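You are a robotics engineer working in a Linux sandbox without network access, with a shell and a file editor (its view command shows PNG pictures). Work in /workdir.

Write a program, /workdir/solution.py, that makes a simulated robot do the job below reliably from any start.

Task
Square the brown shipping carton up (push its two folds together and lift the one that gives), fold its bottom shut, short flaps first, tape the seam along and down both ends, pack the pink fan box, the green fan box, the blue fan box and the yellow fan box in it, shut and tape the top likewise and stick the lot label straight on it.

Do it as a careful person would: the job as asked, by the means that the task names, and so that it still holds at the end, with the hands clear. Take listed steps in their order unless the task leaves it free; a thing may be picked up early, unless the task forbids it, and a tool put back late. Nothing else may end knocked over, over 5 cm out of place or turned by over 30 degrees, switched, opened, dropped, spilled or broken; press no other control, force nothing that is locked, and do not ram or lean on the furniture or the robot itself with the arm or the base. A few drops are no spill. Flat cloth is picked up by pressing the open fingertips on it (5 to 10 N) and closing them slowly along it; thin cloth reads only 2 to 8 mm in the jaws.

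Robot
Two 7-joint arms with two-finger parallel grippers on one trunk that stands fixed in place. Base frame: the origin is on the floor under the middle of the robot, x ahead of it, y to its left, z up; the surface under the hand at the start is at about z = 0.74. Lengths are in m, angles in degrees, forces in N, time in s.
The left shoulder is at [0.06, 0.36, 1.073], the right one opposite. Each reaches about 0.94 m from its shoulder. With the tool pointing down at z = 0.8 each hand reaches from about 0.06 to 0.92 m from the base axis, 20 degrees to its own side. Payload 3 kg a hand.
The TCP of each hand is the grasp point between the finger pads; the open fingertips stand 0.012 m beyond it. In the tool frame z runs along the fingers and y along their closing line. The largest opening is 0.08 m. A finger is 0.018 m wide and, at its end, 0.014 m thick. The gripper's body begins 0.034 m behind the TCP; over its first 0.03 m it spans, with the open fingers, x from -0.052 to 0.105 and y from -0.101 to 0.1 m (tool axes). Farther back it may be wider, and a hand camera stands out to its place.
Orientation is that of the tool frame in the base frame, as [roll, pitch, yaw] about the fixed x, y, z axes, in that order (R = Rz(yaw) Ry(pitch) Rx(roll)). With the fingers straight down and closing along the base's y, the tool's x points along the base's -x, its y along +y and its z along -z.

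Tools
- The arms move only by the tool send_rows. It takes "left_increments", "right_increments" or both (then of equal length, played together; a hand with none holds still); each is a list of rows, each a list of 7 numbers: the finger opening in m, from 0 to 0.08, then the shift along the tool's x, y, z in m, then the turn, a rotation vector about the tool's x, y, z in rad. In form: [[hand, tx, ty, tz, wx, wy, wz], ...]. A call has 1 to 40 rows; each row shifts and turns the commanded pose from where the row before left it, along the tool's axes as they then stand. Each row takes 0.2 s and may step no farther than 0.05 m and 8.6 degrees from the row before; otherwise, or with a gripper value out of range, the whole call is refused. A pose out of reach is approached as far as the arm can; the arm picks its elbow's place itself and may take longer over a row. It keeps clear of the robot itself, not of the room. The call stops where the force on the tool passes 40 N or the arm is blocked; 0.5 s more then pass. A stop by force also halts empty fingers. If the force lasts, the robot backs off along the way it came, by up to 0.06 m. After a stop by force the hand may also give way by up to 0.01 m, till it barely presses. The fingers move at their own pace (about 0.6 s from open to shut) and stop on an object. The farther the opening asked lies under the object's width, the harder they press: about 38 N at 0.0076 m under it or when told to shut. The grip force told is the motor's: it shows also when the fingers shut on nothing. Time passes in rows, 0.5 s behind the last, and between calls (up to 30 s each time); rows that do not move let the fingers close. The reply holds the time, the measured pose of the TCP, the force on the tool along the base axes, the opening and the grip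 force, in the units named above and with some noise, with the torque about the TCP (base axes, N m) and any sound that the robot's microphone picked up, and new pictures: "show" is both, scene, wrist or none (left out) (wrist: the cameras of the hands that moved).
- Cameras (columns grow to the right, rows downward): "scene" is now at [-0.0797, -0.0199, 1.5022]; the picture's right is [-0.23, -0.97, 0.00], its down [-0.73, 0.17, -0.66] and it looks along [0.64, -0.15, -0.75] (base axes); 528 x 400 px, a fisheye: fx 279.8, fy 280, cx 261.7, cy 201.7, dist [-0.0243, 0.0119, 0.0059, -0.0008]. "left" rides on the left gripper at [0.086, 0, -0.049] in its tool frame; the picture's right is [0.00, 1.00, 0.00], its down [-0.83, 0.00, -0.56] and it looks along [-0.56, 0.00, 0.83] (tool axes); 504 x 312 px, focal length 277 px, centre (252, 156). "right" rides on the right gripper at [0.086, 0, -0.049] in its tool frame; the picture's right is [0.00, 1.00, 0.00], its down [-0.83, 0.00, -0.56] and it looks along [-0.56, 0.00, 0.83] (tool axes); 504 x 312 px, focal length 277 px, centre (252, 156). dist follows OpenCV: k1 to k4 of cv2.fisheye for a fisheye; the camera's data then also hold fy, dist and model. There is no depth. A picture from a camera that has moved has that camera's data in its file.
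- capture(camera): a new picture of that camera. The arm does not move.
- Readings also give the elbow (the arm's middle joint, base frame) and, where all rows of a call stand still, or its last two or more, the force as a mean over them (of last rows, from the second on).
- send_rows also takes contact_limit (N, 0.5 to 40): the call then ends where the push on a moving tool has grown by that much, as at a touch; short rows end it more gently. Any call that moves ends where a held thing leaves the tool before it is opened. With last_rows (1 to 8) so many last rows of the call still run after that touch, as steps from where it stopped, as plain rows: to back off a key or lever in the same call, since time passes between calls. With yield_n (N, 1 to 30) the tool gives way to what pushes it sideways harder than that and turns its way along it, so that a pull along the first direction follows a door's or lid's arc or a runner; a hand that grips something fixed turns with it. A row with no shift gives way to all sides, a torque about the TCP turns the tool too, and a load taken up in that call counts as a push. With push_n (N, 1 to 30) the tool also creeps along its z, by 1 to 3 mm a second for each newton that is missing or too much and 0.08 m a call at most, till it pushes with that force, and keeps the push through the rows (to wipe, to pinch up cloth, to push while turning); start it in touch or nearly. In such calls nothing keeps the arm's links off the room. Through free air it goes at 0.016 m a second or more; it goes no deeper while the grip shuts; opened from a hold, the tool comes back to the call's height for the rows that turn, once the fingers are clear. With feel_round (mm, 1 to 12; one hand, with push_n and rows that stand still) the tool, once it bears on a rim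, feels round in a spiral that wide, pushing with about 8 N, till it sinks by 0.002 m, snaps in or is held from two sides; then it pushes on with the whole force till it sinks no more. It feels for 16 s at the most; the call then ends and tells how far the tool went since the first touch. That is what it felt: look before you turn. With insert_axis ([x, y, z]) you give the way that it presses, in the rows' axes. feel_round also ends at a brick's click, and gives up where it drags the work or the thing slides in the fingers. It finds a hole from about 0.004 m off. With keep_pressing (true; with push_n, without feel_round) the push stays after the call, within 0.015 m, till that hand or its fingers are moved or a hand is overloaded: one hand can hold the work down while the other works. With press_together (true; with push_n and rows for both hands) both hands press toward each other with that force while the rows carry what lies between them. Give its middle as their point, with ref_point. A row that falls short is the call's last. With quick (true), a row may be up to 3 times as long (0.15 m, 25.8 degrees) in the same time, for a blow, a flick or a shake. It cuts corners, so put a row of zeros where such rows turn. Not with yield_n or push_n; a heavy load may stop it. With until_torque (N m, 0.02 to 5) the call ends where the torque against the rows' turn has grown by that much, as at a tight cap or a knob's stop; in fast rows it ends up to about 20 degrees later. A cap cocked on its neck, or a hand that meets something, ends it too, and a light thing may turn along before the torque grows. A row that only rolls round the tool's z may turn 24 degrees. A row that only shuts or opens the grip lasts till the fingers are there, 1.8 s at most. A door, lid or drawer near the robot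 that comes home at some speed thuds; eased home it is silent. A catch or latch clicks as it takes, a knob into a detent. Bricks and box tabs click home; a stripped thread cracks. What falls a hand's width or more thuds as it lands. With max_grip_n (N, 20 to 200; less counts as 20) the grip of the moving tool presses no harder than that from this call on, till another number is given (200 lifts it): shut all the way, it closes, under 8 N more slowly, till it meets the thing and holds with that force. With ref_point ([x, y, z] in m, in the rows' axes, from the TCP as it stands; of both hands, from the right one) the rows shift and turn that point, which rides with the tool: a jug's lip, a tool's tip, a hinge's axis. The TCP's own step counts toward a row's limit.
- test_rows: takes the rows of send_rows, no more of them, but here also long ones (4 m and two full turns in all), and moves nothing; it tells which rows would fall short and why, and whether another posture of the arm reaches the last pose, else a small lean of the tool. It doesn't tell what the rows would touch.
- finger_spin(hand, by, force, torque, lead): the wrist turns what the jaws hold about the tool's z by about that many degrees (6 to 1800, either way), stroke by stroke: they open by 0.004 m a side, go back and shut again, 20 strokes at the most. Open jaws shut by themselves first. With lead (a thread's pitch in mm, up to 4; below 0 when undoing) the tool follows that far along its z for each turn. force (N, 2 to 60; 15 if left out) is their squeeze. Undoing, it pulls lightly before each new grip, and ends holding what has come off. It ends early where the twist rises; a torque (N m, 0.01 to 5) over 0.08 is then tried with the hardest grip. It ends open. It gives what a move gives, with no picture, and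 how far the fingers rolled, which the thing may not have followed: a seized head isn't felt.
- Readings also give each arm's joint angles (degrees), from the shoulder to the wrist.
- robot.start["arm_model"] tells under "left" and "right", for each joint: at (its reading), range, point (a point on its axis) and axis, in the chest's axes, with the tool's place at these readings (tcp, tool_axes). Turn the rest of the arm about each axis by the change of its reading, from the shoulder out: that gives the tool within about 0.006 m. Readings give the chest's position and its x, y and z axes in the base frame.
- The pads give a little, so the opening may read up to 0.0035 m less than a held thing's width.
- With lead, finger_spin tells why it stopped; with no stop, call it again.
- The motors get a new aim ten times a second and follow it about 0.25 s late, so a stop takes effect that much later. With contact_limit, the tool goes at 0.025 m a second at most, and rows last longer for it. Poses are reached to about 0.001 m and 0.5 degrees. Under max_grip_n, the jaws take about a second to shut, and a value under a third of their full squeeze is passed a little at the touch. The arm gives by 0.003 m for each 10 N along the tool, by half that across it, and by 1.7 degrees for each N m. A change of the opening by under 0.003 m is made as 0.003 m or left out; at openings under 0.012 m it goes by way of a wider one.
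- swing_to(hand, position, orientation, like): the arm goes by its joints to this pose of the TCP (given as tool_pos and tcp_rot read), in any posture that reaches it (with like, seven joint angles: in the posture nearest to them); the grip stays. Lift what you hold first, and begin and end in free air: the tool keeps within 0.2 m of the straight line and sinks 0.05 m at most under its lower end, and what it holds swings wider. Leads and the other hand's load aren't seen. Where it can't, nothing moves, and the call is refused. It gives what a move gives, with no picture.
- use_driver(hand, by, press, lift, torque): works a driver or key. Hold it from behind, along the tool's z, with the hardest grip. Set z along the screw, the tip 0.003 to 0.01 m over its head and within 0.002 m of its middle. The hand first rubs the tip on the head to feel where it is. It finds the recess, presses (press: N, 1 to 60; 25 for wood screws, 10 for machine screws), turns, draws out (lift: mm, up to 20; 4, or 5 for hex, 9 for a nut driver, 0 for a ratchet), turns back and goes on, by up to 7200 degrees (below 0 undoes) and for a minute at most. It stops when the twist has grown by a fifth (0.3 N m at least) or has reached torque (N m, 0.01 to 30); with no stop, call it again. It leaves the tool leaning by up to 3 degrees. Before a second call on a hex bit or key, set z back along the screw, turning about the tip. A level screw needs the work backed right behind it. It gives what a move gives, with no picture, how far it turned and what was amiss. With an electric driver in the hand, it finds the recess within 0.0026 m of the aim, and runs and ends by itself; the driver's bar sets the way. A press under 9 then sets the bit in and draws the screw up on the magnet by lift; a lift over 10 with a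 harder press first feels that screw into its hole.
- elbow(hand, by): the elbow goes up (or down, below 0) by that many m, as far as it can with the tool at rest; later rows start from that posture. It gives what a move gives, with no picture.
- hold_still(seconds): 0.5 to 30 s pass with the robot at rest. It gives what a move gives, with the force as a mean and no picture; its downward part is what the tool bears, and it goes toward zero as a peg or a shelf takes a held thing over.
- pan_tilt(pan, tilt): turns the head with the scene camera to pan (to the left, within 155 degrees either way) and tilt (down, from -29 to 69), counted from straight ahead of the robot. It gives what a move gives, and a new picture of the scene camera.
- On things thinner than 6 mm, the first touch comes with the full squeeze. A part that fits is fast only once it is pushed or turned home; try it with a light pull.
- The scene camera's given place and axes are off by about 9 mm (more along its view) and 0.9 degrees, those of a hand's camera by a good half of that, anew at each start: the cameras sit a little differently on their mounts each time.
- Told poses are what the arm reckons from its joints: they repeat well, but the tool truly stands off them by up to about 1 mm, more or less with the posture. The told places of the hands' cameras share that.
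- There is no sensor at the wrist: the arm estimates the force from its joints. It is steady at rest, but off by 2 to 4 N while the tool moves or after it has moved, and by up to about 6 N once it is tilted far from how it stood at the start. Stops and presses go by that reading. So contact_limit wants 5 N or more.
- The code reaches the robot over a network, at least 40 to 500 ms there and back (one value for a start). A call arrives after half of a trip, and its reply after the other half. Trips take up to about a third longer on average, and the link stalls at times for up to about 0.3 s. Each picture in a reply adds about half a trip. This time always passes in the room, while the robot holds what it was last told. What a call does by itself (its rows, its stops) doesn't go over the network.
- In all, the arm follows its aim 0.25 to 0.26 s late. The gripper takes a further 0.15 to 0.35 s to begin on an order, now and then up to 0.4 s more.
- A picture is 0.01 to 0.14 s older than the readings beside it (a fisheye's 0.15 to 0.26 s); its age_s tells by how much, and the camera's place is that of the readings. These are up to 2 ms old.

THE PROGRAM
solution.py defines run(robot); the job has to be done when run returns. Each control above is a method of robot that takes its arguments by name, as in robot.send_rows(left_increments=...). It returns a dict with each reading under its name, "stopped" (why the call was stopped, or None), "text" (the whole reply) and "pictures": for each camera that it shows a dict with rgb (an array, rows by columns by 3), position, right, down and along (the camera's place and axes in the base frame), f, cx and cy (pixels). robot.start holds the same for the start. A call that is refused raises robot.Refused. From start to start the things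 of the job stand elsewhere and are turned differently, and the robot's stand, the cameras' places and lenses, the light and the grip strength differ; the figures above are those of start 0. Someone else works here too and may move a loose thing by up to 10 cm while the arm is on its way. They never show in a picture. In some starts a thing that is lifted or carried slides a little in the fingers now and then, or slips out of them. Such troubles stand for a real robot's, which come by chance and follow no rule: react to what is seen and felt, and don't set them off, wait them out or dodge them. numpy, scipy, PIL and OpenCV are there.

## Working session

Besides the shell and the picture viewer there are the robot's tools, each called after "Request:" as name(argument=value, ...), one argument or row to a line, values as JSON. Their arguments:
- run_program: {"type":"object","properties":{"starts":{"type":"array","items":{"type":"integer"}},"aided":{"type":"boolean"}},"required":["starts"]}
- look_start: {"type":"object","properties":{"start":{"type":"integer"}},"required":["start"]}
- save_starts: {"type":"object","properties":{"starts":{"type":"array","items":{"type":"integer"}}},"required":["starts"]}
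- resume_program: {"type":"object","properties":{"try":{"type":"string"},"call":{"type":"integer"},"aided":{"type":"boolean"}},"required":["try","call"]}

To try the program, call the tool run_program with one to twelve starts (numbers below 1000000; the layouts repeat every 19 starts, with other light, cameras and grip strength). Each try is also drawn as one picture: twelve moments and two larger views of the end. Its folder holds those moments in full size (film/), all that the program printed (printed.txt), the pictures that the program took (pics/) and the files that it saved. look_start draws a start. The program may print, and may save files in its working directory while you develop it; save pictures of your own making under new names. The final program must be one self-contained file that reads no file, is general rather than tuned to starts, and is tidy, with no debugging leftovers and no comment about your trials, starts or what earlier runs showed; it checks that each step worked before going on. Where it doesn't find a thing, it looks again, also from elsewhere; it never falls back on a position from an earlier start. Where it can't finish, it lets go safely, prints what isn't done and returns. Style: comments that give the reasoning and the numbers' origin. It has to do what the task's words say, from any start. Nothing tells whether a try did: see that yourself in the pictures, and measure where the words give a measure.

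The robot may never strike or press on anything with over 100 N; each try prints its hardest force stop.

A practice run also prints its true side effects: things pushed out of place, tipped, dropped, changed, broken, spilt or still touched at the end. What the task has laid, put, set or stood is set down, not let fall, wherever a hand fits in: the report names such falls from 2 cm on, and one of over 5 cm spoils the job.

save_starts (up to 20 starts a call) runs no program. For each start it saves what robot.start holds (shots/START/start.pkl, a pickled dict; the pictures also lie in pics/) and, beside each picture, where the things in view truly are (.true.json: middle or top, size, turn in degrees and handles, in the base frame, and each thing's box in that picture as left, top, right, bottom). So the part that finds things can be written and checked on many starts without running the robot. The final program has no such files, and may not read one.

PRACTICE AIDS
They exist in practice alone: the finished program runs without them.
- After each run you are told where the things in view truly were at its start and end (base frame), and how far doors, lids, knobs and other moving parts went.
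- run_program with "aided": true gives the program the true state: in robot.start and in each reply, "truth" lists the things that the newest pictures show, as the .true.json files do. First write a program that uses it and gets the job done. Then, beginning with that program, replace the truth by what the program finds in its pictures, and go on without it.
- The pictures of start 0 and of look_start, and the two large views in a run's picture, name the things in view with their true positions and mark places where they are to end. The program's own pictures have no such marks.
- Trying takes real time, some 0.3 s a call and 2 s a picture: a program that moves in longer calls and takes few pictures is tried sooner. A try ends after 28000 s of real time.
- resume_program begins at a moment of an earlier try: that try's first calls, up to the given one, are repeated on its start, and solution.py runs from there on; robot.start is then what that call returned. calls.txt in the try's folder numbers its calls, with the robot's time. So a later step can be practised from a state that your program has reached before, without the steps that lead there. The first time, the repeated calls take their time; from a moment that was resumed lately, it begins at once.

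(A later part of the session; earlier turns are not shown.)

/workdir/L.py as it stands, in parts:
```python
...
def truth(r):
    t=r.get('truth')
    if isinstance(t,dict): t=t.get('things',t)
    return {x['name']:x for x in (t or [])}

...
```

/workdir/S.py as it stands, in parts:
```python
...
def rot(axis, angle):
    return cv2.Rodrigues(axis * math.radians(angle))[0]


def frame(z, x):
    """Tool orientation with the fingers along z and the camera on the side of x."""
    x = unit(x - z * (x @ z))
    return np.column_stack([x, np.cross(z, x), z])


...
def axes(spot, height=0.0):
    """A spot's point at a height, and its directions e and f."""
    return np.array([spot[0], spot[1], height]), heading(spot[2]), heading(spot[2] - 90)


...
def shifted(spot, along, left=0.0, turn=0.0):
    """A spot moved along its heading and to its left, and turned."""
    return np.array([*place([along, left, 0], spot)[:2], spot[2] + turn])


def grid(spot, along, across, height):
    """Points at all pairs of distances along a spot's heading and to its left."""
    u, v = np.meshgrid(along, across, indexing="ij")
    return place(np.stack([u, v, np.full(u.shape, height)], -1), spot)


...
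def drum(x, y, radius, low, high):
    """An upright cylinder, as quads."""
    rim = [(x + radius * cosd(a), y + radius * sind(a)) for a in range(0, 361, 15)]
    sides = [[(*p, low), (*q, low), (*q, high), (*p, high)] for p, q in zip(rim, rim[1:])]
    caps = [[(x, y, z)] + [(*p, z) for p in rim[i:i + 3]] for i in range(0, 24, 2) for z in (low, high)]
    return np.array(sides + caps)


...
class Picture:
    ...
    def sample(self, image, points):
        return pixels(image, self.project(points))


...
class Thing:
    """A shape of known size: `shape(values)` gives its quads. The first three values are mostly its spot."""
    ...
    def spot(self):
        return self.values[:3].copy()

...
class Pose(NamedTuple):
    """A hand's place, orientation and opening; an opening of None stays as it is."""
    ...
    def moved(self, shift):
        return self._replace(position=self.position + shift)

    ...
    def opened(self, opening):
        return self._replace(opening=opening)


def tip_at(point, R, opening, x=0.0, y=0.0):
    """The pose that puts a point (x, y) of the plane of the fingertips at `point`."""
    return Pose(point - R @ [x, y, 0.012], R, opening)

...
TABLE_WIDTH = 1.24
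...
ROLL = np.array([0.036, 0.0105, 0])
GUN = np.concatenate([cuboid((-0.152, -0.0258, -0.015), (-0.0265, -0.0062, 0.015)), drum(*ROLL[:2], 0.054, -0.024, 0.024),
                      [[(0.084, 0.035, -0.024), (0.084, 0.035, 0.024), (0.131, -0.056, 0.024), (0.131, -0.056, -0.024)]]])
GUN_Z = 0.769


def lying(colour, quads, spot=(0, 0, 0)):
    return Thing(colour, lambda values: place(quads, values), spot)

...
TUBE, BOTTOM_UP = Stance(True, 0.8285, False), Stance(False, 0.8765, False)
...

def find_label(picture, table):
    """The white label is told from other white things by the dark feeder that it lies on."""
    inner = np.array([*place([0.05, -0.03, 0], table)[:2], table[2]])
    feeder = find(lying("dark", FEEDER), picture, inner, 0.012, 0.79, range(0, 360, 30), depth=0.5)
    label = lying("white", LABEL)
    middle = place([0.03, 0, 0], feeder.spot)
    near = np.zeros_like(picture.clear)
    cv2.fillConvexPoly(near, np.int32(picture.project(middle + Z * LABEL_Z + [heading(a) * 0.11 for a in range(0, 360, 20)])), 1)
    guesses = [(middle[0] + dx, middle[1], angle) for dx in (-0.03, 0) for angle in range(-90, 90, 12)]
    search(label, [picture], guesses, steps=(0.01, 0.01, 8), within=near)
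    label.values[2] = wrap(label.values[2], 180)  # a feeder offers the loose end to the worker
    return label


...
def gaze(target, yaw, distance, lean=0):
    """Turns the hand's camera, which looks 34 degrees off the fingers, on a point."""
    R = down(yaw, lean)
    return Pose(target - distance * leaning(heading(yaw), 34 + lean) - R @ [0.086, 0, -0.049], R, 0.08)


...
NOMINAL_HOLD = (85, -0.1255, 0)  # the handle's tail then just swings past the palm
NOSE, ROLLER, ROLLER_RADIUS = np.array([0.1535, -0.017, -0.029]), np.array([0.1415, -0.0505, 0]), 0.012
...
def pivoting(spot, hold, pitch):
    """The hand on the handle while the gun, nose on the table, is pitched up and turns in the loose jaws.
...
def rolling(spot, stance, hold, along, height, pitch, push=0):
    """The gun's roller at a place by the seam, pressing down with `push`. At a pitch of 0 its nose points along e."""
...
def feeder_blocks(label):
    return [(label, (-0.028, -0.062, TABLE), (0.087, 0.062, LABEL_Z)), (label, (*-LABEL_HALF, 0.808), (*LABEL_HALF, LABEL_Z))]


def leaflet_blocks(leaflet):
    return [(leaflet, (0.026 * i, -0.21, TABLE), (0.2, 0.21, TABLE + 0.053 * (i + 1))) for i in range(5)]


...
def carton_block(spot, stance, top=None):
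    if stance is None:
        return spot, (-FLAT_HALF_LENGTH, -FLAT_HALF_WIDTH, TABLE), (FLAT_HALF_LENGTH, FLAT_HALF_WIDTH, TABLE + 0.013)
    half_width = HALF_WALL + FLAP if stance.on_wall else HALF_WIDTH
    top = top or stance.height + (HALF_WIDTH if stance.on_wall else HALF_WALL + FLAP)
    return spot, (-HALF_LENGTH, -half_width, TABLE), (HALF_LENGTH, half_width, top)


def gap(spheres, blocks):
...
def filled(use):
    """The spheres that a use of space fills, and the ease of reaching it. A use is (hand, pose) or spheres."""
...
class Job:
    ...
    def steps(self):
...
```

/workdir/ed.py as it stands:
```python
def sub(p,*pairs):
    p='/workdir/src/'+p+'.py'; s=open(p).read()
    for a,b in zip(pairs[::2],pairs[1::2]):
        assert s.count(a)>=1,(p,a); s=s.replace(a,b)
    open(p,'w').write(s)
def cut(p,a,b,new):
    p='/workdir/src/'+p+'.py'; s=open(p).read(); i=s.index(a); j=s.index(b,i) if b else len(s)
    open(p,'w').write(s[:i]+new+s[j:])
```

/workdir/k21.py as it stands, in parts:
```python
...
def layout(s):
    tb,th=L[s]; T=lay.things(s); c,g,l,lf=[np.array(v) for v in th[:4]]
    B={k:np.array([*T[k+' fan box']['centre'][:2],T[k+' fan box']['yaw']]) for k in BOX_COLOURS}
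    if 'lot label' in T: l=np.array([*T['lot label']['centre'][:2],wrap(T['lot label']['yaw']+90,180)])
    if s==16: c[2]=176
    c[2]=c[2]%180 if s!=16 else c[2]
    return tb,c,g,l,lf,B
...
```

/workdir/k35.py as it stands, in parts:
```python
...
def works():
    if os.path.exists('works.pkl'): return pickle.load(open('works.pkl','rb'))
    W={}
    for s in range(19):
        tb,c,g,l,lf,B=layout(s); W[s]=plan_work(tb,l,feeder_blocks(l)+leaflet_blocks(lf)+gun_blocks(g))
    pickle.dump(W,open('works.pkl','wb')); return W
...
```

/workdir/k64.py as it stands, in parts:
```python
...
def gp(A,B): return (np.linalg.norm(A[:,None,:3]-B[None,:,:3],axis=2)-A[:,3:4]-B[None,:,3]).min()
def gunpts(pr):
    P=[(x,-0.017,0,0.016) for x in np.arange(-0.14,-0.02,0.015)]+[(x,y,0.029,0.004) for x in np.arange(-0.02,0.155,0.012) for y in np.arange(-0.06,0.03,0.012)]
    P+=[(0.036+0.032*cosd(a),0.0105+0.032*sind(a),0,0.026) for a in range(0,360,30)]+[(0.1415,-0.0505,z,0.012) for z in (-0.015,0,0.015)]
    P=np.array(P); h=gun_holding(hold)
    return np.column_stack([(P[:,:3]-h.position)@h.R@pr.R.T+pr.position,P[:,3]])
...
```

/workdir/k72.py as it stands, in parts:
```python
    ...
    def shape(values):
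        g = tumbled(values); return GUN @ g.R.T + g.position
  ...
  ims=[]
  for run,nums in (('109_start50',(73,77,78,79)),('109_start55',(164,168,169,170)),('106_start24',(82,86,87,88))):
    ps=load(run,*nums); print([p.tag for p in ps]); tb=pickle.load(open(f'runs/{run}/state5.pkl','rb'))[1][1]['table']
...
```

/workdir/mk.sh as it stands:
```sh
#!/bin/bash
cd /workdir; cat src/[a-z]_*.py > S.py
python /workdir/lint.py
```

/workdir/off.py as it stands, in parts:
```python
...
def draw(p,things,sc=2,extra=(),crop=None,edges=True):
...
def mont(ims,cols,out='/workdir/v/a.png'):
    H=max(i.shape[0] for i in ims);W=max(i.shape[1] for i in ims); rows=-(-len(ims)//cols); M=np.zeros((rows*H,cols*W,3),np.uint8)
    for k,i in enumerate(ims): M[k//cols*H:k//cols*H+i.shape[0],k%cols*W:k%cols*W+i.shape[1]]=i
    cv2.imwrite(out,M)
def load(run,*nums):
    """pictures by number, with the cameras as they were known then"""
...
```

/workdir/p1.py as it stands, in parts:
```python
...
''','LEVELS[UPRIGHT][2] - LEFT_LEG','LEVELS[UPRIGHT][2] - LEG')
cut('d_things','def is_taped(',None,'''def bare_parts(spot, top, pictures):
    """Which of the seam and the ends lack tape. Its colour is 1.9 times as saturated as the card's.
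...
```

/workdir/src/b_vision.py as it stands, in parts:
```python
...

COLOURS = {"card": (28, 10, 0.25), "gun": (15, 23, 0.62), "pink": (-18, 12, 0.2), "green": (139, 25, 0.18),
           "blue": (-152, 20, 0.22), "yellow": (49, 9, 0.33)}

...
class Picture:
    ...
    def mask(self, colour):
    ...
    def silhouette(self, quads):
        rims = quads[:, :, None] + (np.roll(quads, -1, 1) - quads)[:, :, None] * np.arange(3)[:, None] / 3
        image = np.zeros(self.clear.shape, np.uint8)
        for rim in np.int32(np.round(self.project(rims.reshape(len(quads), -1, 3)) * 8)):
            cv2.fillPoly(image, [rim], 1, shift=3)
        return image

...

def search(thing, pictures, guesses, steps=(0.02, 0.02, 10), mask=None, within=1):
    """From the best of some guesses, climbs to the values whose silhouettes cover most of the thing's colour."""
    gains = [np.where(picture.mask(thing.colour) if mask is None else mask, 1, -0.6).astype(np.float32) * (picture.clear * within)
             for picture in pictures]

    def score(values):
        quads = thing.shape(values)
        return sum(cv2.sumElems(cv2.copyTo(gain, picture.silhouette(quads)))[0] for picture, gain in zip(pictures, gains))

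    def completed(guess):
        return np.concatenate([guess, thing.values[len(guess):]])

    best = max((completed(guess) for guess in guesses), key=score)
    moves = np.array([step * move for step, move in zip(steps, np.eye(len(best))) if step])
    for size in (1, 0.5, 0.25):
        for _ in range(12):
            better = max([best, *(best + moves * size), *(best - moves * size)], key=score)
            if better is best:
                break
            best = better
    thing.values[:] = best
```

View /workdir/v/a.png

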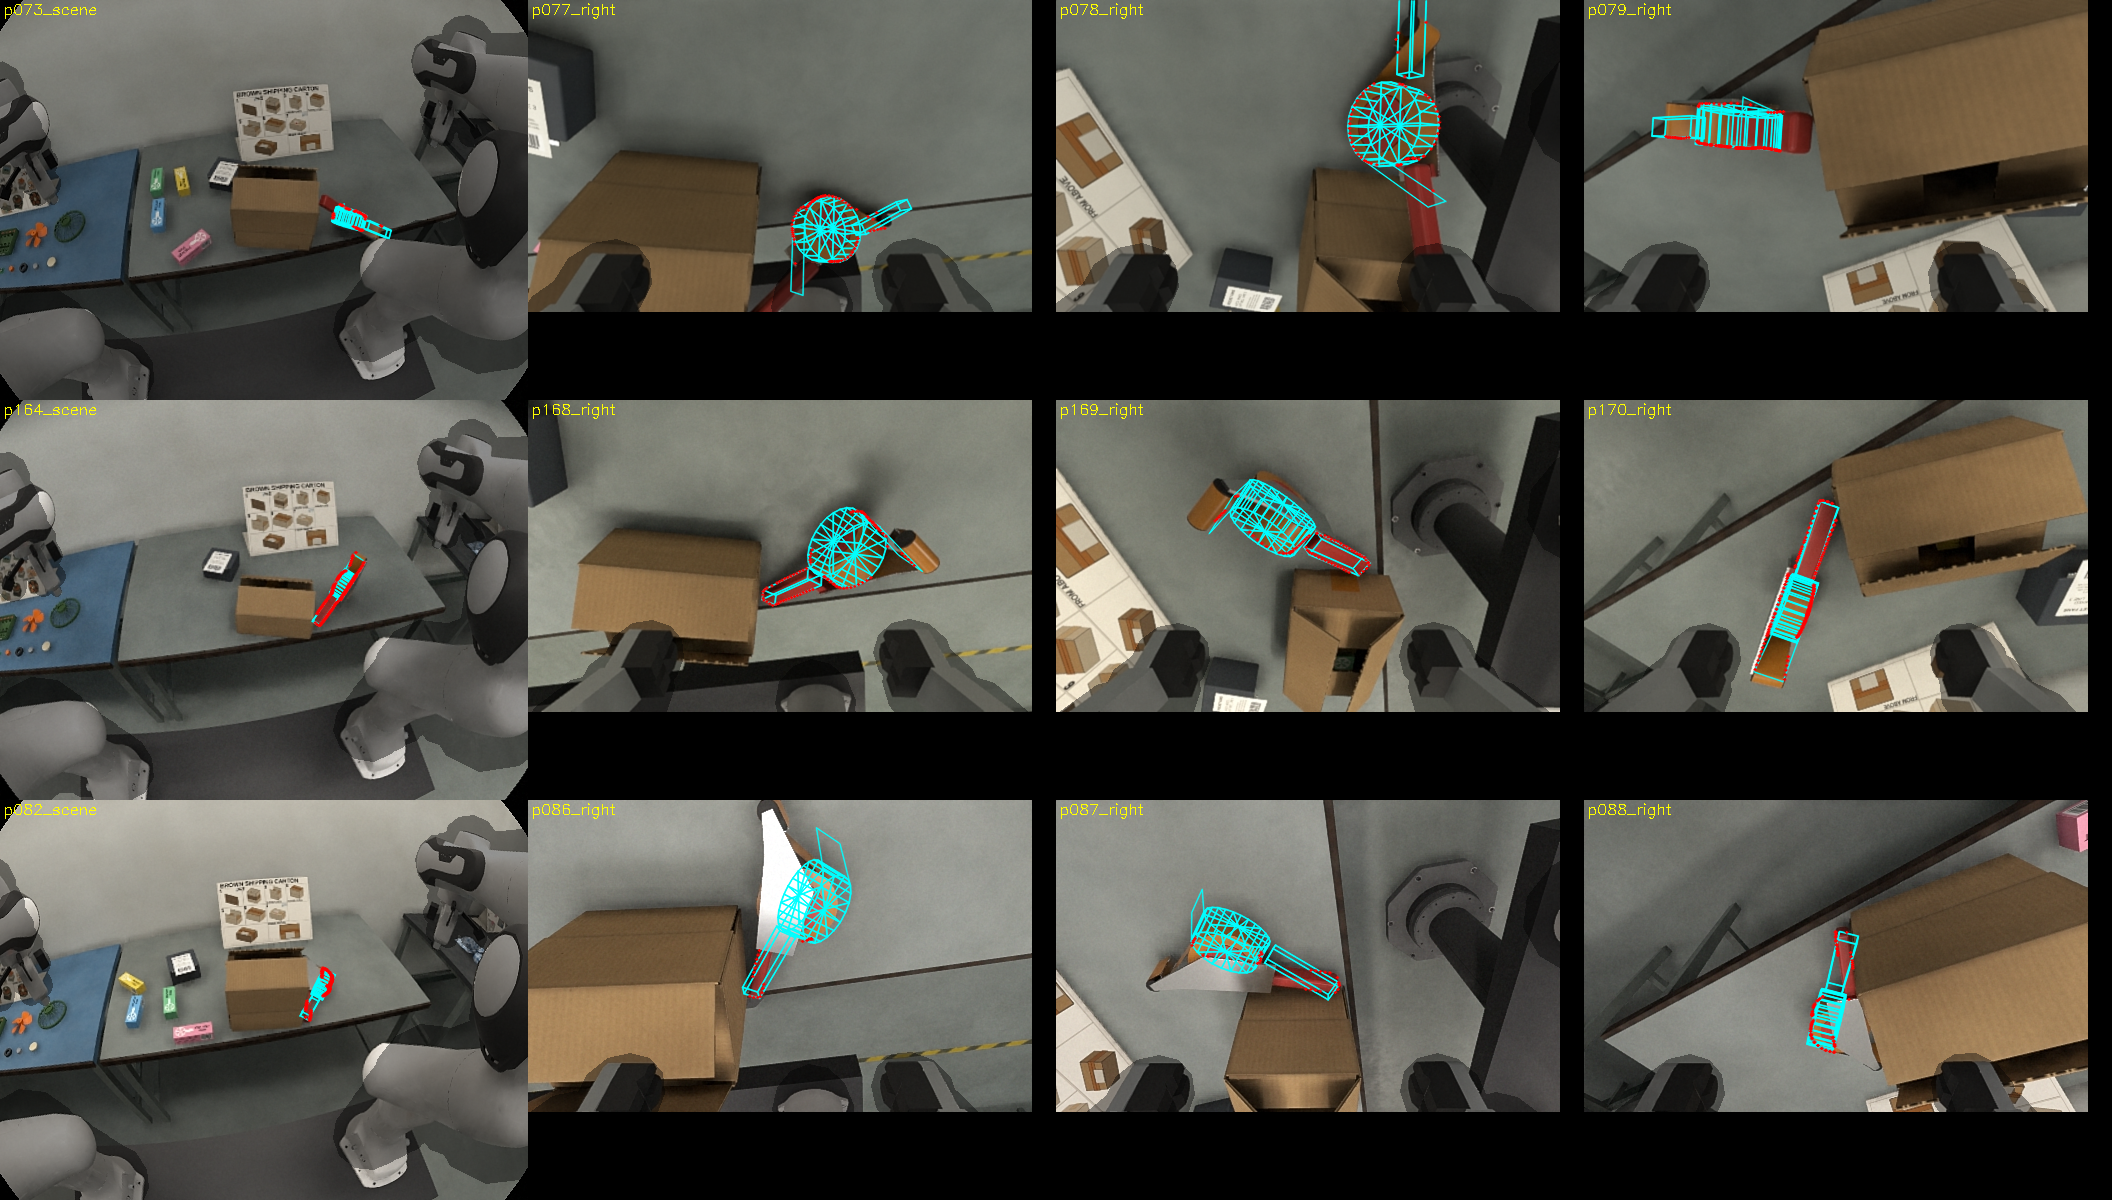

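```bash
cd /workdir && cat > k73.py <<'E'
from off import *
ims=[]
for run,n,c,R in (('106_start24',86,[0.623,-0.377,0.767],rot(Z,-23)@rot(Y,-4)@rot(X,180)),('106_start24',87,[0.623,-0.377,0.767],rot(Z,-23)@rot(Y,-4)@rot(X,180))):
    p=load(run,n)[0]
    xs,ys=np.arange(-0.17,0.17,0.0004),np.arange(0.08,-0.08,-0.0004)
    P=np.stack([*np.meshgrid(xs,ys),np.full((len(ys),len(xs)),-0.029)],-1)@R.T+c
    im=np.dstack([p.sample(p.data['rgb'][:,:,k],P) for k in (2,1,0)]).astype(np.uint8).copy()
    for x in np.arange(-0.16,0.161,0.02): u=int((x+0.17)/0.0004); cv2.line(im,(u,0),(u,400),(255,255,0),1); cv2.putText(im,'%d'%round(x*1000),(u+2,12),0,0.4,(0,0,0),1)
    for y in np.arange(-0.06,0.061,0.02): v=int((0.08-y)/0.0004); cv2.line(im,(0,v),(850,v),(255,255,0),1); cv2.putText(im,'%d'%round(y*1000),(2,v-2),0,0.4,(0,0,0),1)
    ims.append(im)
p=load('109_start50',78)[0]
for nm,uv in (('hub',(320,112)),('handle',(365,205)),('roll face',(303,120)),('roll side',(370,130)),('tape',(350,55)),('card',(280,280))):
    b,ch=p.bright[uv[1],uv[0]],p.chroma[uv[1],uv[0]]; print(nm,b,np.angle(ch,deg=True),abs(ch)/b)
mont(ims,1)
E
python k73.py
```

```text
hub 55.702118 3.0263214 1.3607179
handle 75.50923 1.6447016 1.0976185
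roll face 52.43146 14.554212 1.3094273
roll side 87.608284 27.895594 0.9797308
tape 70.40692 28.313253 0.97953075
card 51.94597 30.225967 0.5785636
```

View /workdir/v/a.png

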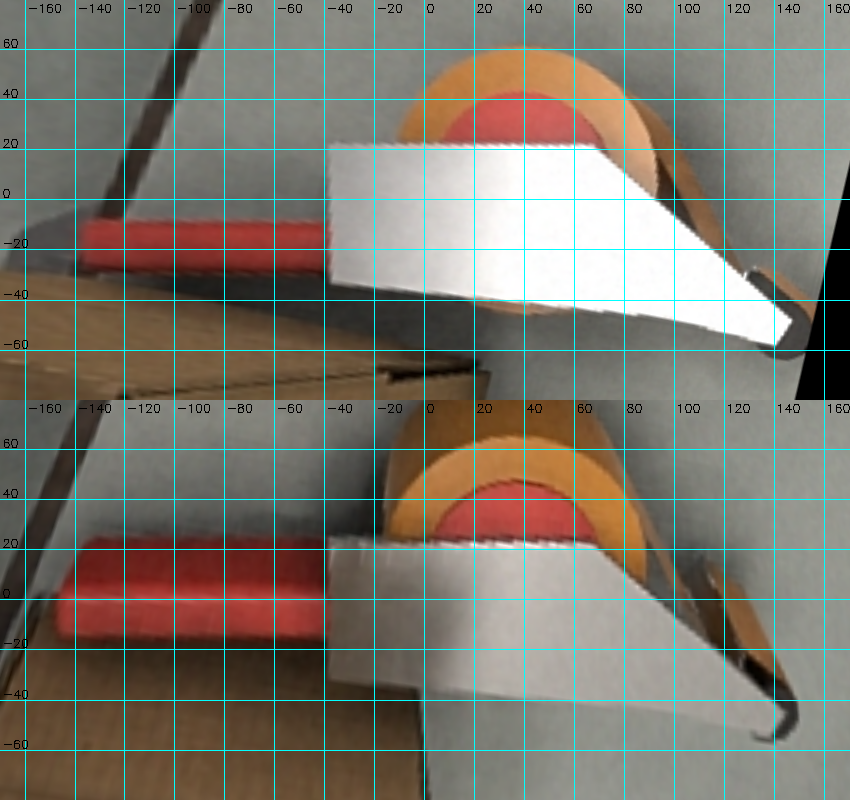

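```bash
cd /workdir && cat > e1.py <<'E'
from ed import *
sub('b_vision','''"gun": (15, 23, 0.62), "pink": (-18, 12, 0.2), "green": (139, 25, 0.18),
           "blue"''','''"gun": (15, 23, 0.62), "red": (2, 12, 0.62), "pink": (-18, 12, 0.2),
           "green": (139, 25, 0.18), "blue"''')
cut('b_vision','def search(','    thing.values[:] = best\n','''def climb(score, guesses, steps):
    """From the best of some guesses to better values, one at a time and by ever smaller steps."""
    best = max(guesses, key=score)
    moves = np.array([step * move for step, move in zip(steps, np.eye(len(best))) if step])
    for size in (1, 0.5, 0.25):
        for _ in range(12):
            better = max([best, *(best + moves * size), *(best - moves * size)], key=score)
            if better is best:
                break
            best = better
    return best


def search(thing, pictures, guesses, steps=(0.02, 0.02, 10), mask=None, within=1):
    """Gives a thing the values whose silhouettes cover most of its colour. A guess may leave out the last values."""
    gains = [np.where(picture.mask(thing.colour) if mask is None else mask, 1, -0.6).astype(np.float32) * (picture.clear * within)
             for picture in pictures]

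    def score(values):
        quads = thing.shape(values)
        return sum(cv2.sumElems(cv2.copyTo(gain, picture.silhouette(quads)))[0] for picture, gain in zip(pictures, gains))

    thing.values[:] = climb(score, [np.concatenate([guess, thing.values[len(guess):]]) for guess in guesses], steps)
''')
E
cat ed.py; python e1.py; tail -32 src/b_vision.py
```

```text
def sub(p,*pairs):
    p='/workdir/src/'+p+'.py'; s=open(p).read()
    for a,b in zip(pairs[::2],pairs[1::2]):
        assert s.count(a)>=1,(p,a); s=s.replace(a,b)
    open(p,'w').write(s)
def cut(p,a,b,new):
    p='/workdir/src/'+p+'.py'; s=open(p).read(); i=s.index(a); j=s.index(b,i) if b else len(s)
    open(p,'w').write(s[:i]+new+s[j:])
        residuals(least_squares(residuals, start, args=(scale,), max_nfev=12, ftol=1e-4).x, scale)
    for thing, views in zip(things, outlines):
        # An edge counts within 1.7 pixels, or within 0.0015 m from close up.
        sharpness = max(picture.data["f"] / np.linalg.norm(thing.quads().mean((0, 1)) - picture.data["position"]) for picture in pictures)
        thing.evidence = int((abs(misses(thing, views)) < max(1.7, 0.0015 * sharpness)).sum())
        thing.match = thing.evidence / max(1, sum(seen for seen, _ in views))


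def climb(score, guesses, steps):
    """From the best of some guesses to better values, one at a time and by ever smaller steps."""
    best = max(guesses, key=score)
    moves = np.array([step * move for step, move in zip(steps, np.eye(len(best))) if step])
    for size in (1, 0.5, 0.25):
        for _ in range(12):
            better = max([best, *(best + moves * size), *(best - moves * size)], key=score)
            if better is best:
                break
            best = better
    return best


def search(thing, pictures, guesses, steps=(0.02, 0.02, 10), mask=None, within=1):
    """Gives a thing the values whose silhouettes cover most of its colour. A guess may leave out the last values."""
    gains = [np.where(picture.mask(thing.colour) if mask is None else mask, 1, -0.6).astype(np.float32) * (picture.clear * within)
             for picture in pictures]

    def score(values):
        quads = thing.shape(values)
        return sum(cv2.sumElems(cv2.copyTo(gain, picture.silhouette(quads)))[0] for picture, gain in zip(pictures, gains))

    thing.values[:] = climb(score, [np.concatenate([guess, thing.values[len(guess):]]) for guess in guesses], steps)
    thing.values[:] = best
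```

```bash
cd /workdir && cat > e1.py <<'E'
from ed import *
sub('b_vision','guesses], steps)\n    thing.values[:] = best\n','guesses], steps)\n')
sub('d_things','''GUN_Z = 0.769
''','''GUN_Z = 0.769
# Handle and hub are red. The steel side plate, which the gun lies on, hides most of the roll from below.
RED_PARTS = np.concatenate([GUN[:6], drum(*ROLL[:2], 0.035, -0.024, 0.024)])
PLATE = np.array([[(-0.038, -0.033, -0.029), (-0.038, 0.022, -0.029), (0.068, 0.022, -0.029), (0.15, -0.055, -0.029)]])
''')
sub('d_things','''def find_label(''','''def find_roll(pictures, table):
    """The point over the table that most pictures show amid the gun's colour."""
    points = np.array([grid(table, np.arange(0, 0.6, 0.012), np.arange(-TABLE_WIDTH, 0, 0.012), z) for z in np.arange(GUN_Z, 1, 0.015)])
    votes = sum(picture.sample(cv2.blur(np.float32(picture.mask("gun") * picture.clear), (21, 21)), points) for picture in pictures)
    return points.reshape(-1, 3)[votes.argmax()]


def find_fallen_gun(pictures, roll):
    """The gun's frame, whichever way up it has landed, or None. Its parts are painted over each other as they are seen."""
    def gun_frame(values):
        R = rot(Z, values[3]) @ rot(Y, values[4]) @ rot(X, values[5])
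        return Pose(values[:3] - R @ ROLL, R)

    def gains(picture):
        coloured, red = picture.mask("gun"), picture.mask("red")
        miss = np.where(picture.mask("card"), -0.1, -0.6)  # the carton may hide a part
        layers = np.where(coloured, 1 - 0.8 * red, miss), np.where(coloured, 0.2 + 0.8 * red, miss), -0.6 * coloured
        return [np.float32(layer * picture.clear) for layer in layers]

    def score(values):
        gun, total = gun_frame(values), 0
        for picture, (orange, red, steel) in views:
            from_below = (picture.data["position"] - gun.position) @ gun.R[:, 2] < 0
            red_parts = np.concatenate([GUN[:6], HUB * [1, 1, -1 if from_below else 1]])
            seen = np.zeros_like(red)
            for gain, quads in [(orange, GUN[6:]), (red, red_parts), (steel, PLATE)][:2 + from_below]:
                cv2.copyTo(gain, picture.silhouette(gun.carrying(quads)), seen)
            total += seen.sum()
        return total

    views = [(picture, gains(picture)) for picture in pictures]
    steps = (0.015, 0.015, 0.015, 12, 15, 20)
    best = climb(score, [climb(score, [np.append(roll, (turn, *attitude)) for turn in range(0, 360, 15)], steps)
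                         for attitude in itertools.product((-10, 45), (0, 90, 180, 270))], np.divide(steps, 2))
    print(score(best), sum(np.sum(picture.mask("gun") * picture.clear) for picture in pictures), best)
    return gun_frame(best)


def find_label(''')
sub('d_things','''RED_PARTS = np.concatenate([GUN[:6], drum(*ROLL[:2], 0.035, -0.024, 0.024)])''','''HUB = drum(*ROLL[:2], 0.035, 0.024, 0.024)[24::2]''')
sub('c_rig','''        return self._replace(opening=opening)
''','''        return self._replace(opening=opening)

    def carrying(self, points):
        """Points of the pose's own frame in the base frame."""
        return points @ self.R.T + self.position
''')
E
python e1.py; ./mk.sh; cat > k72.py <<'E'
from off import *
import time
if __name__=='__main__':
  ims=[]
  for run,nums in (('109_start50',(73,77,78,79)),('109_start55',(164,168,169,170)),('106_start24',(82,86,87,88))):
    ps=load(run,*nums); tb=pickle.load(open(f'runs/{run}/state5.pkl','rb'))[1][1]['table']
    t=time.time(); m=find_roll(ps,tb); P=find_fallen_gun(ps,m); T=[p.truth['red tape gun'] for p in ps if 'red tape gun' in p.truth][0]
    print(run,m,'centre',P.position,T['centre'],'handle',P.position+P.R@[-0.0915,-0.0172,0],T['handles'],round(time.time()-t,1))
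    g=Thing('gun',lambda v:P.carrying(np.concatenate([GUN,PLATE])))
    ims+=[draw(p,[g],1,edges=False) for p in ps]
  mont(ims,4)
E
python k72.py
```

```text
unused find_roll
unused find_fallen_gun
18264.7 25473 [  0.4055  -0.4162   0.799  267.      42.5    -47.5   ]
109_start50 [ 0.428 -0.39   0.814] centre [ 0.3995 -0.3946  0.829 ] [0.402, -0.394, 0.828] handle [ 0.391  -0.3352  0.9002] [[0.393, -0.334, 0.902]] 3.8
13340.2 21298 [  0.5626  -0.4591   0.7934 307.5    -19.375  -90.    ]
109_start55 [ 0.572 -0.476  0.844] centre [ 0.5398 -0.4294  0.7913] [0.541, -0.428, 0.789] handle [ 0.4838 -0.3564  0.7772] [[0.485, -0.353, 0.772]] 3.6
5939.3 11943 [  0.6484  -0.4034   0.7671 334.5      0.     172.5   ]
106_start24 [ 0.624 -0.424  0.784] centre [ 0.6204 -0.3785  0.7658] [0.623, -0.377, 0.767] handle [ 0.5451 -0.3237  0.7635] [[0.544, -0.325, 0.761]] 3.9
```

View /workdir/v/a.png

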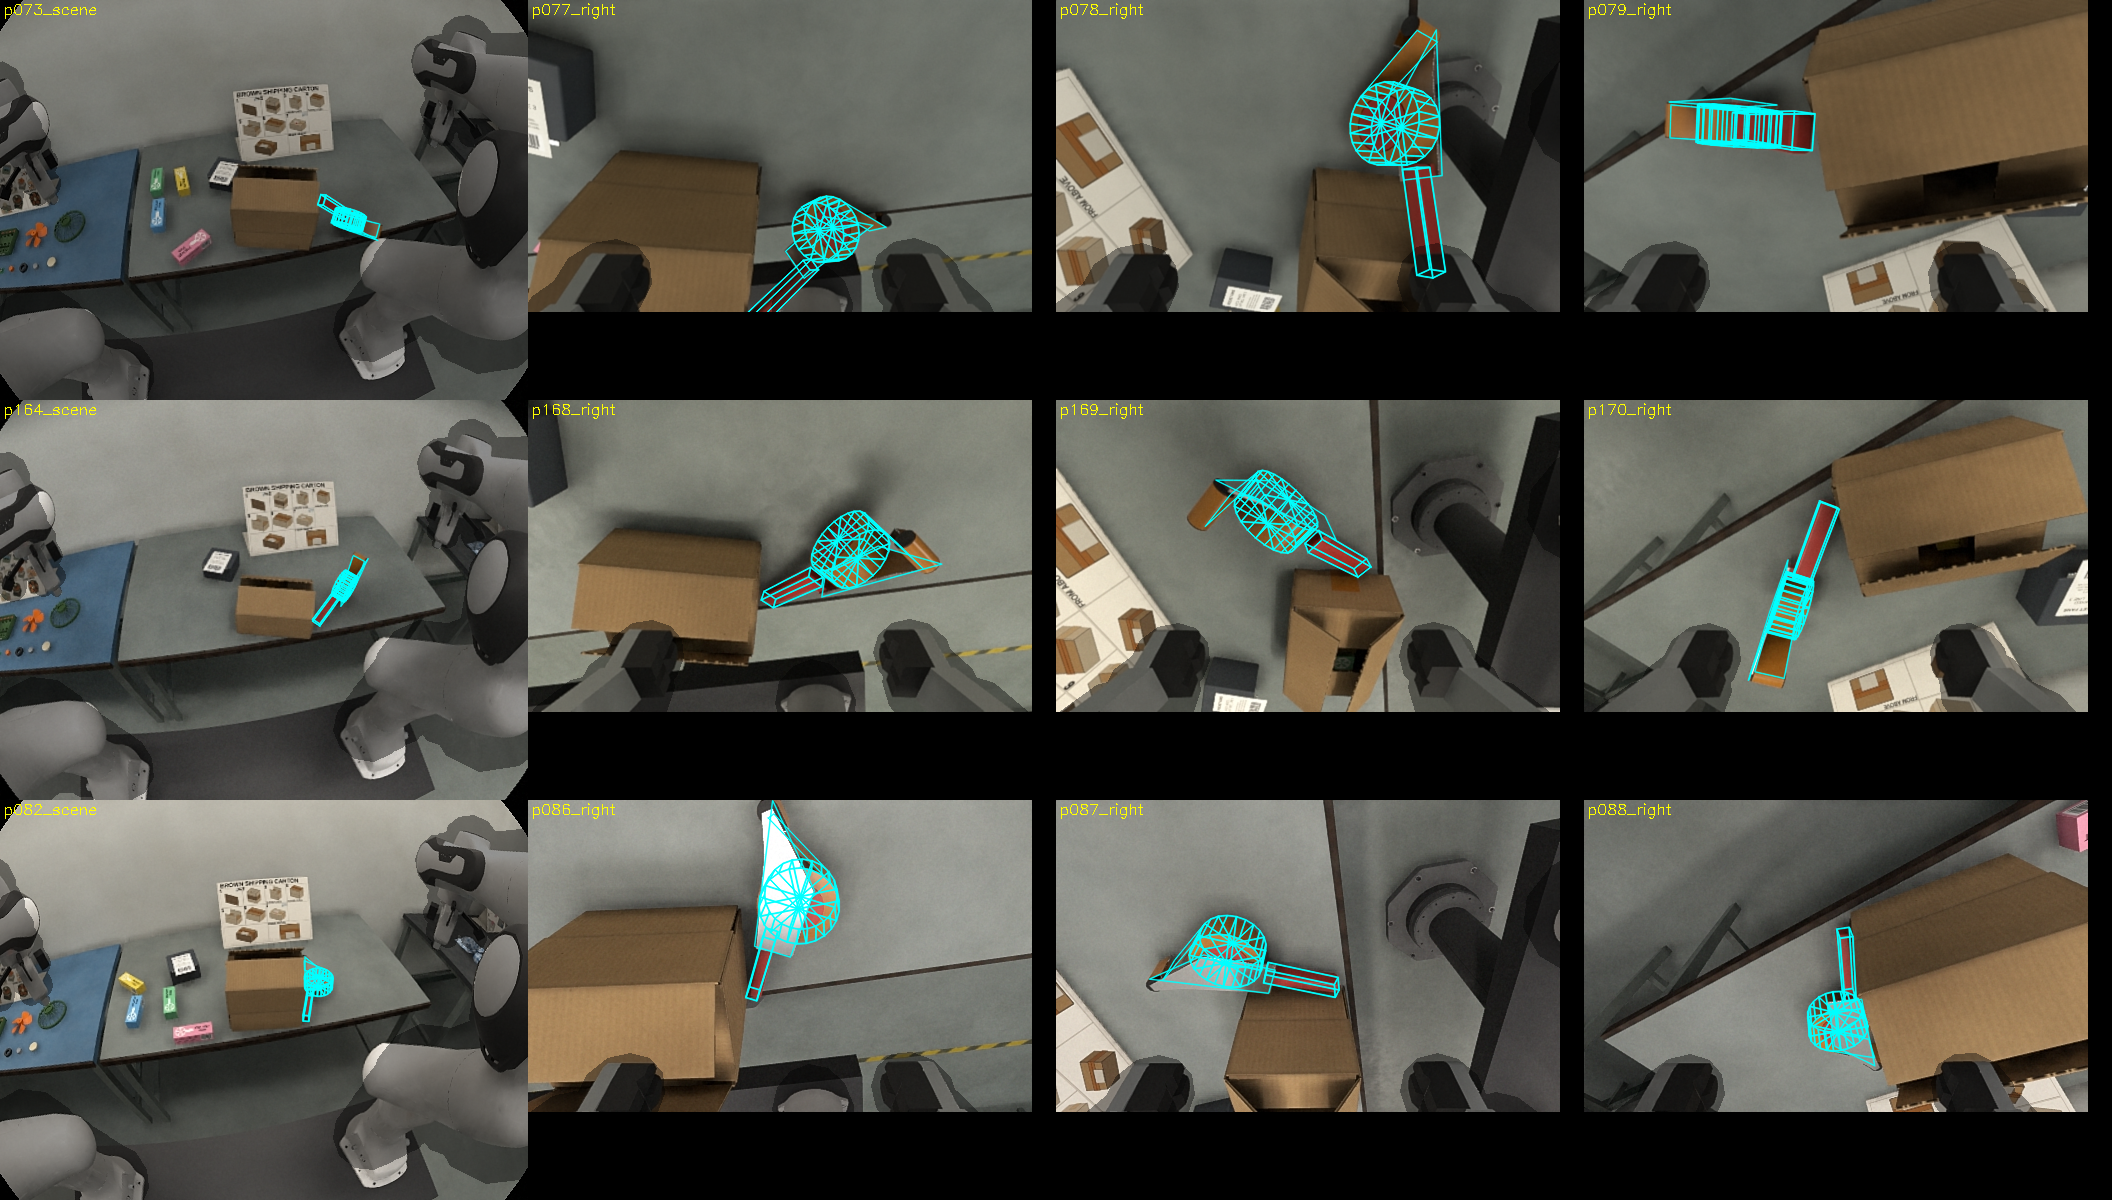

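```bash
cd /workdir && grep -h "left the tool" runs/{9[5-9],10[0-9]}_*/log.txt | grep -v LETGO | awk '{print $3}' | sed 's/:[0-9]*//' | sort | uniq -c; grep -c "start_strip>" runs/10[0-9]_*/log.txt | awk -F: '{s+=$2} END{print s}'; grep -h TRUEHOLD runs/109_*/log.txt | cut -c1-75,130-230 | head -40; sed -n 380,419p src/g_job.py
```

```text
      5 lay_in>carry_box
      2 set_box_down>carry_box
      4 tape>measure_hold
      3 tape>pick_gun
110
FIT gun ['p038_l'] [85.8836 -0.1284  0.0015] m0.61 n152 | true [0.461, -0.4
FIT gun ['p043_l'] [86.3344 -0.1295  0.0011] m0.77 n186 | true [0.456, -0.4
FIT gun ['p047_l'] [86.3018 -0.1321  0.0009] m0.80 n195 | true [0.45, -0.45
FIT gun ['p117_l'] [87.399  -0.1279  0.0007] m0.75 n186 | true [0.44, -0.45
FIT gun ['p122_l'] [87.9219 -0.1288  0.0009] m0.87 n195 | true [0.436, -0.4
FIT gun ['p126_l'] [87.9475 -0.1323  0.0012] m0.86 n179 | true [0.436, -0.4
FIT gun ['p038_l'] [82.3291 -0.1287 -0.0006] m0.49 n87 | true [0.432, -0.42
FIT gun ['p043_l'] [82.7549 -0.1313 -0.0015] m0.72 n128 | true [0.428, -0.4
FIT gun ['p047_l'] [82.6165 -0.1341 -0.0005] m0.72 n126 | true [0.427, -0.4
FIT gun ['p112_l'] [84.6732 -0.1288 -0.0013] m0.63 n148 | true [0.413, -0.4
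FIT gun ['p117_l'] [85.2709 -0.1311 -0.0016] m0.74 n161 | true [0.416, -0.4
FIT gun ['p121_l'] [85.8202 -0.1345 -0.0013] m0.73 n182 | true [0.41, -0.42
FIT gun ['p056_l'] [84.331  -0.1297  0.0023] m0.49 n124 | true [0.442, -0.4
FIT gun ['p065_l'] [85.986  -0.1274  0.0023] m0.65 n160 | true [0.44, -0.46
FIT gun ['p070_l'] [86.0402 -0.1316  0.0027] m0.80 n165 | true [0.441, -0.4
FIT gun ['p074_l'] [85.6786 -0.1356  0.0034] m0.80 n188 | true [0.435, -0.4
FIT gun ['p143_l'] [85.3457 -0.1276  0.0017] m0.66 n170 | true [0.429, -0.4
FIT gun ['p148_l'] [85.9888 -0.1316  0.0022] m0.82 n196 | true [0.431, -0.4
FIT gun ['p152_l'] [86.7351 -0.1359  0.0018] m0.80 n201 | true [0.425, -0.4
FIT gun ['p038_l'] [81.8481 -0.128   0.0012] m0.63 n146 | true [0.46, -0.46
FIT gun ['p043_l'] [81.8043 -0.1285  0.0015] m0.62 n125 | true [0.465, -0.4
FIT gun ['p047_l'] [81.5876 -0.1326  0.0021] m0.74 n142 | true [0.46, -0.46
FIT gun ['p118_l'] [83.3256 -0.1272  0.0025] m0.69 n170 | true [0.442, -0.4
FIT gun ['p123_l'] [83.9508 -0.1309  0.003 ] m0.74 n177 | true [0.443, -0.4
FIT gun ['p127_l'] [84.4757 -0.1345  0.0033] m0.71 n173 | true [0.439, -0.4
FIT gun ['p053_l'] [83.5799 -0.1314  0.002 ] m0.65 n91 | true [0.437, -0.46
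FIT gun ['p058_l'] [84.019  -0.1331  0.0015] m0.64 n88 | true [0.435, -0.46
FIT gun ['p062_l'] [83.8017 -0.1355  0.0021] m0.67 n99 | true [0.431, -0.46
FIT gun ['p139_l'] [83.8411 -0.1285  0.0012] m0.78 n107 | true [0.424, -0.4
FIT gun ['p144_l'] [84.3951 -0.1308  0.0014] m0.80 n101 | true [0.425, -0.4
FIT gun ['p148_l'] [84.807  -0.1336  0.0013] m0.77 n103 | true [0.423, -0.4
FIT gun ['p038_l'] [78.5423 -0.1318 -0.0001] m0.45 n73 | true [0.523, -0.46
FIT gun ['p043_l'] [78.6873 -0.1344 -0.0003] m0.73 n112 | true [0.523, -0.4
FIT gun ['p047_l'] [78.5616 -0.1369  0.001 ] m0.73 n113 | true [0.52, -0.46
FIT gun ['p112_l'] [80.1928 -0.1319  0.0006] m0.79 n146 | true [0.502, -0.4
FIT gun ['p117_l'] [80.8187 -0.1339  0.0003] m0.78 n172 | true [0.502, -0.4
FIT gun ['p121_l'] [81.5821 -0.1379  0.    ] m0.74 n173 | true [0.494, -0.4
FIT gun ['p048_l'] [84.1625 -0.1299  0.0012] m0.61 n112 | true [0.531, -0.4
FIT gun ['p053_l'] [84.4845 -0.1345  0.0012] m0.73 n111 | true [0.53, -0.44
FIT gun ['p057_l'] [84.4872 -0.139   0.0016] m0.73 n130 | true [0.527, -0.4
        rig.wait(6)
        rig.move(right=[leaning_over(flat, a, 0.1775) for a in np.linspace(bend, 90, 6)] + [leaning_over(flat, 80, 0.2145)], step=0.006)
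        self.measure()

    def at_ends(self, point, roll, tilt, *keys):
        """Both hands' paths at the carton's end walls, through pairs of a height and a distance from the middle."""
        return both(at_end, *[(np.append(point[:2], z), self.carton[2], roll, half, tilt) for z, half in keys])

    def clasp(self, point, roll, tilt):
        """Takes the carton between the hands. Each is sent 0.006 into its end wall, which the arms' give makes about 13 N."""
        rig, hands = self.rig, partial(self.at_ends, point, roll, tilt)
        self.fly(**hands((CLEAR_Z, 0.19), (TURN_Z, 0.15), (point[2], 0.14)))
        self.confirm()
        rig.move(**hands((point[2], 0.131)), step=0.005)
        free = rig.force("left") - rig.force("right")
        rig.move(**hands((point[2], CLASPED)), step=0.003)
        if (rig.force("left") - rig.force("right") - free) @ heading(self.carton[2]) / 2 < 6:
            raise Trouble("the hands did not feel the carton between them")

    def unclasp(self, point, tilt):
        self.rig.move(**self.at_ends(point, 0, tilt, (point[2], 0.13)), step=0.004)
        self.rig.move(**self.at_ends(point, 0, tilt, (point[2], 0.145), (1.0, 0.16)))
        self.rig.move(**self.at_ends(point, 0, 30, (CLEAR_Z, 0.2)))
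        self.measure()

    def turn(self, turn):
        """Turns the carton's near side up, and sets it down at the work spot."""
        if self.stance == turn.after:
            return
        rig, start, goal = self.rig, self.carton, landing(turn, self.work)
        self.clear_away(*turn_uses(turn, start, goal, turn.tilt), *work_uses(self.work))
        first, last = turn_grips(turn, start, goal)
        self.clasp(first, -90, 6)
        rig.move(**both(at_end, (first + Z * 0.02, start[2], -90, CLASPED)), step=0.01)
        turning = [(np.append((first + (last - first) * share)[:2], TURN_Z), start[2] + (goal[2] - start[2]) * share,
                    90 * share - 90, CLASPED) for share in np.linspace(0, 1, 19)]
        try:
            rig.move(**both(at_end, *turning, (last + Z * 0.035, goal[2], 0, CLASPED)), step=0.02)
        except Trouble:  # it is set down as it stood before the hands let go
            rig.move(**both(at_end, turning[0], (first, start[2], -90, CLASPED)), step=0.01)grep: runs/9[5-9]_*/log.txt: No such file or directory
```

```bash
cd /workdir && cat > k74.py <<'E'
from k64 import *
W=works()
def show(spot,dx,dy,psi,D,lean,z):
    nose=np.array([spot[0]+dx,spot[1]+dy,psi]); r=pivoting(shifted(nose,-NOSE[0],-NOSE[1]),NOMINAL_HOLD,85).moved(Z*0.05)
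    tgt=axes(shifted(nose,-0.055),z)[0]
    return gaze(tgt,psi-90,D,lean),r
for key in ((0.16,-0.27,30,0.34,25,0.92),(0.16,-0.27,40,0.36,25,0.92),(0.16,-0.27,20,0.36,25,0.92),(0.16,-0.30,35,0.36,25,0.92),(0.16,-0.30,35,0.38,29,0.92),(0.18,-0.29,35,0.38,25,0.92)):
    r=[]
    for s,w in W.items():
        tb,c,g,l,lf,B=layout(s); L,R=show(w,*key); SL,eL=filled(('left',L)); SR,eR=filled(('right',R)); gs=gunpts(R)
        cb=[carton_block(w,BOTTOM_UP,1.0)]
        r.append((eL*8,eR*8,gp(SL,SR),gap(SL,cb),gap(gs,cb),gap(gs,leaflet_blocks(lf)+feeder_blocks(l)),gap(SL,leaflet_blocks(lf)),math.degrees(math.acos(-R.R[2,2]))))
    r=np.array(r); print(key,'min',r.min(0).round(3),'max lean',r[:,-1].max())
for nearer in (0,-0.05,-0.1,-0.15,-0.2):
  for key in ((-0.27,0.06,-75),(-0.27,0.04,-65)):
    print(nearer,key,[round(filled(('right',rolling(w,BOTTOM_UP,NOMINAL_HOLD,*key).moved(-nearer*axes(w)[2])))[1]*8) for w in W.values()])
E
python k74.py
```

```text
(0.16, -0.27, 30, 0.34, 25, 0.92) min [ 2.717 37.991  0.057  0.073  0.077  0.06   0.344 14.   ] max lean 14.0
(0.16, -0.27, 40, 0.36, 25, 0.92) min [ 9.553 41.271  0.039  0.083  0.08   0.061  0.385 14.   ] max lean 14.0
(0.16, -0.27, 20, 0.36, 25, 0.92) min [10.612 35.291  0.075  0.083  0.075  0.061  0.326 14.   ] max lean 14.0
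(0.16, -0.3, 35, 0.36, 25, 0.92) min [-1.    41.793  0.046  0.083  0.105  0.056  0.369 14.   ] max lean 14.0
(0.16, -0.3, 35, 0.38, 29, 0.92) min [24.688 41.793  0.081  0.07   0.105  0.056  0.386 14.   ] max lean 14.0
(0.18, -0.29, 35, 0.38, 25, 0.92) min [ 1.373 44.546  0.055  0.093  0.105  0.039  0.367 14.   ] max lean 14.0
0 (-0.27, 0.06, -75) [55, 57, 44, 58, 58, 60, 62, 53, 55, 57, 55, 64, 55, 65, 60, 59, 62, 59, 60]
0 (-0.27, 0.04, -65) [52, 56, 43, 58, 57, 62, 64, 50, 52, 55, 52, 64, 53, 65, 59, 55, 64, 56, 62]
-0.05 (-0.27, 0.06, -75) [63, 64, 29, 65, 66, 50, 52, 60, 63, 64, 62, 61, 62, 60, 49, 66, 64, 67, 49]
-0.05 (-0.27, 0.04, -65) [60, 63, 29, 65, 65, 52, 54, 57, 60, 63, 59, 62, 60, 60, 49, 64, 62, 64, 52]
-0.1 (-0.27, 0.06, -75) [63, 61, 6, 60, 59, 37, 40, 66, 63, 61, 64, 51, 64, 50, 37, 57, 55, 57, 36]
-0.1 (-0.27, 0.04, -65) [65, 62, 5, 61, 61, 40, 42, 65, 66, 63, 66, 52, 66, 50, 36, 61, 53, 61, 39]
-0.15 (-0.27, 0.06, -75) [52, 51, -1, 50, 49, 19, 23, 57, 52, 51, 53, 39, 54, 37, 19, 45, 44, 46, 16]
-0.15 (-0.27, 0.04, -65) [56, 52, -1, 50, 50, 23, 26, 59, 56, 53, 57, 40, 56, 37, 18, 50, 42, 50, 21]
-0.2 (-0.27, 0.06, -75) [40, 38, -1, 37, 35, -1, -1, 45, 40, 38, 41, 22, 42, 19, -1, 30, 31, 31, -1]
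-0.2 (-0.27, 0.04, -65) [44, 40, -1, 38, 37, -1, -1, 48, 44, 40, 45, 24, 44, 20, -1, 36, 28, 36, -1]
```

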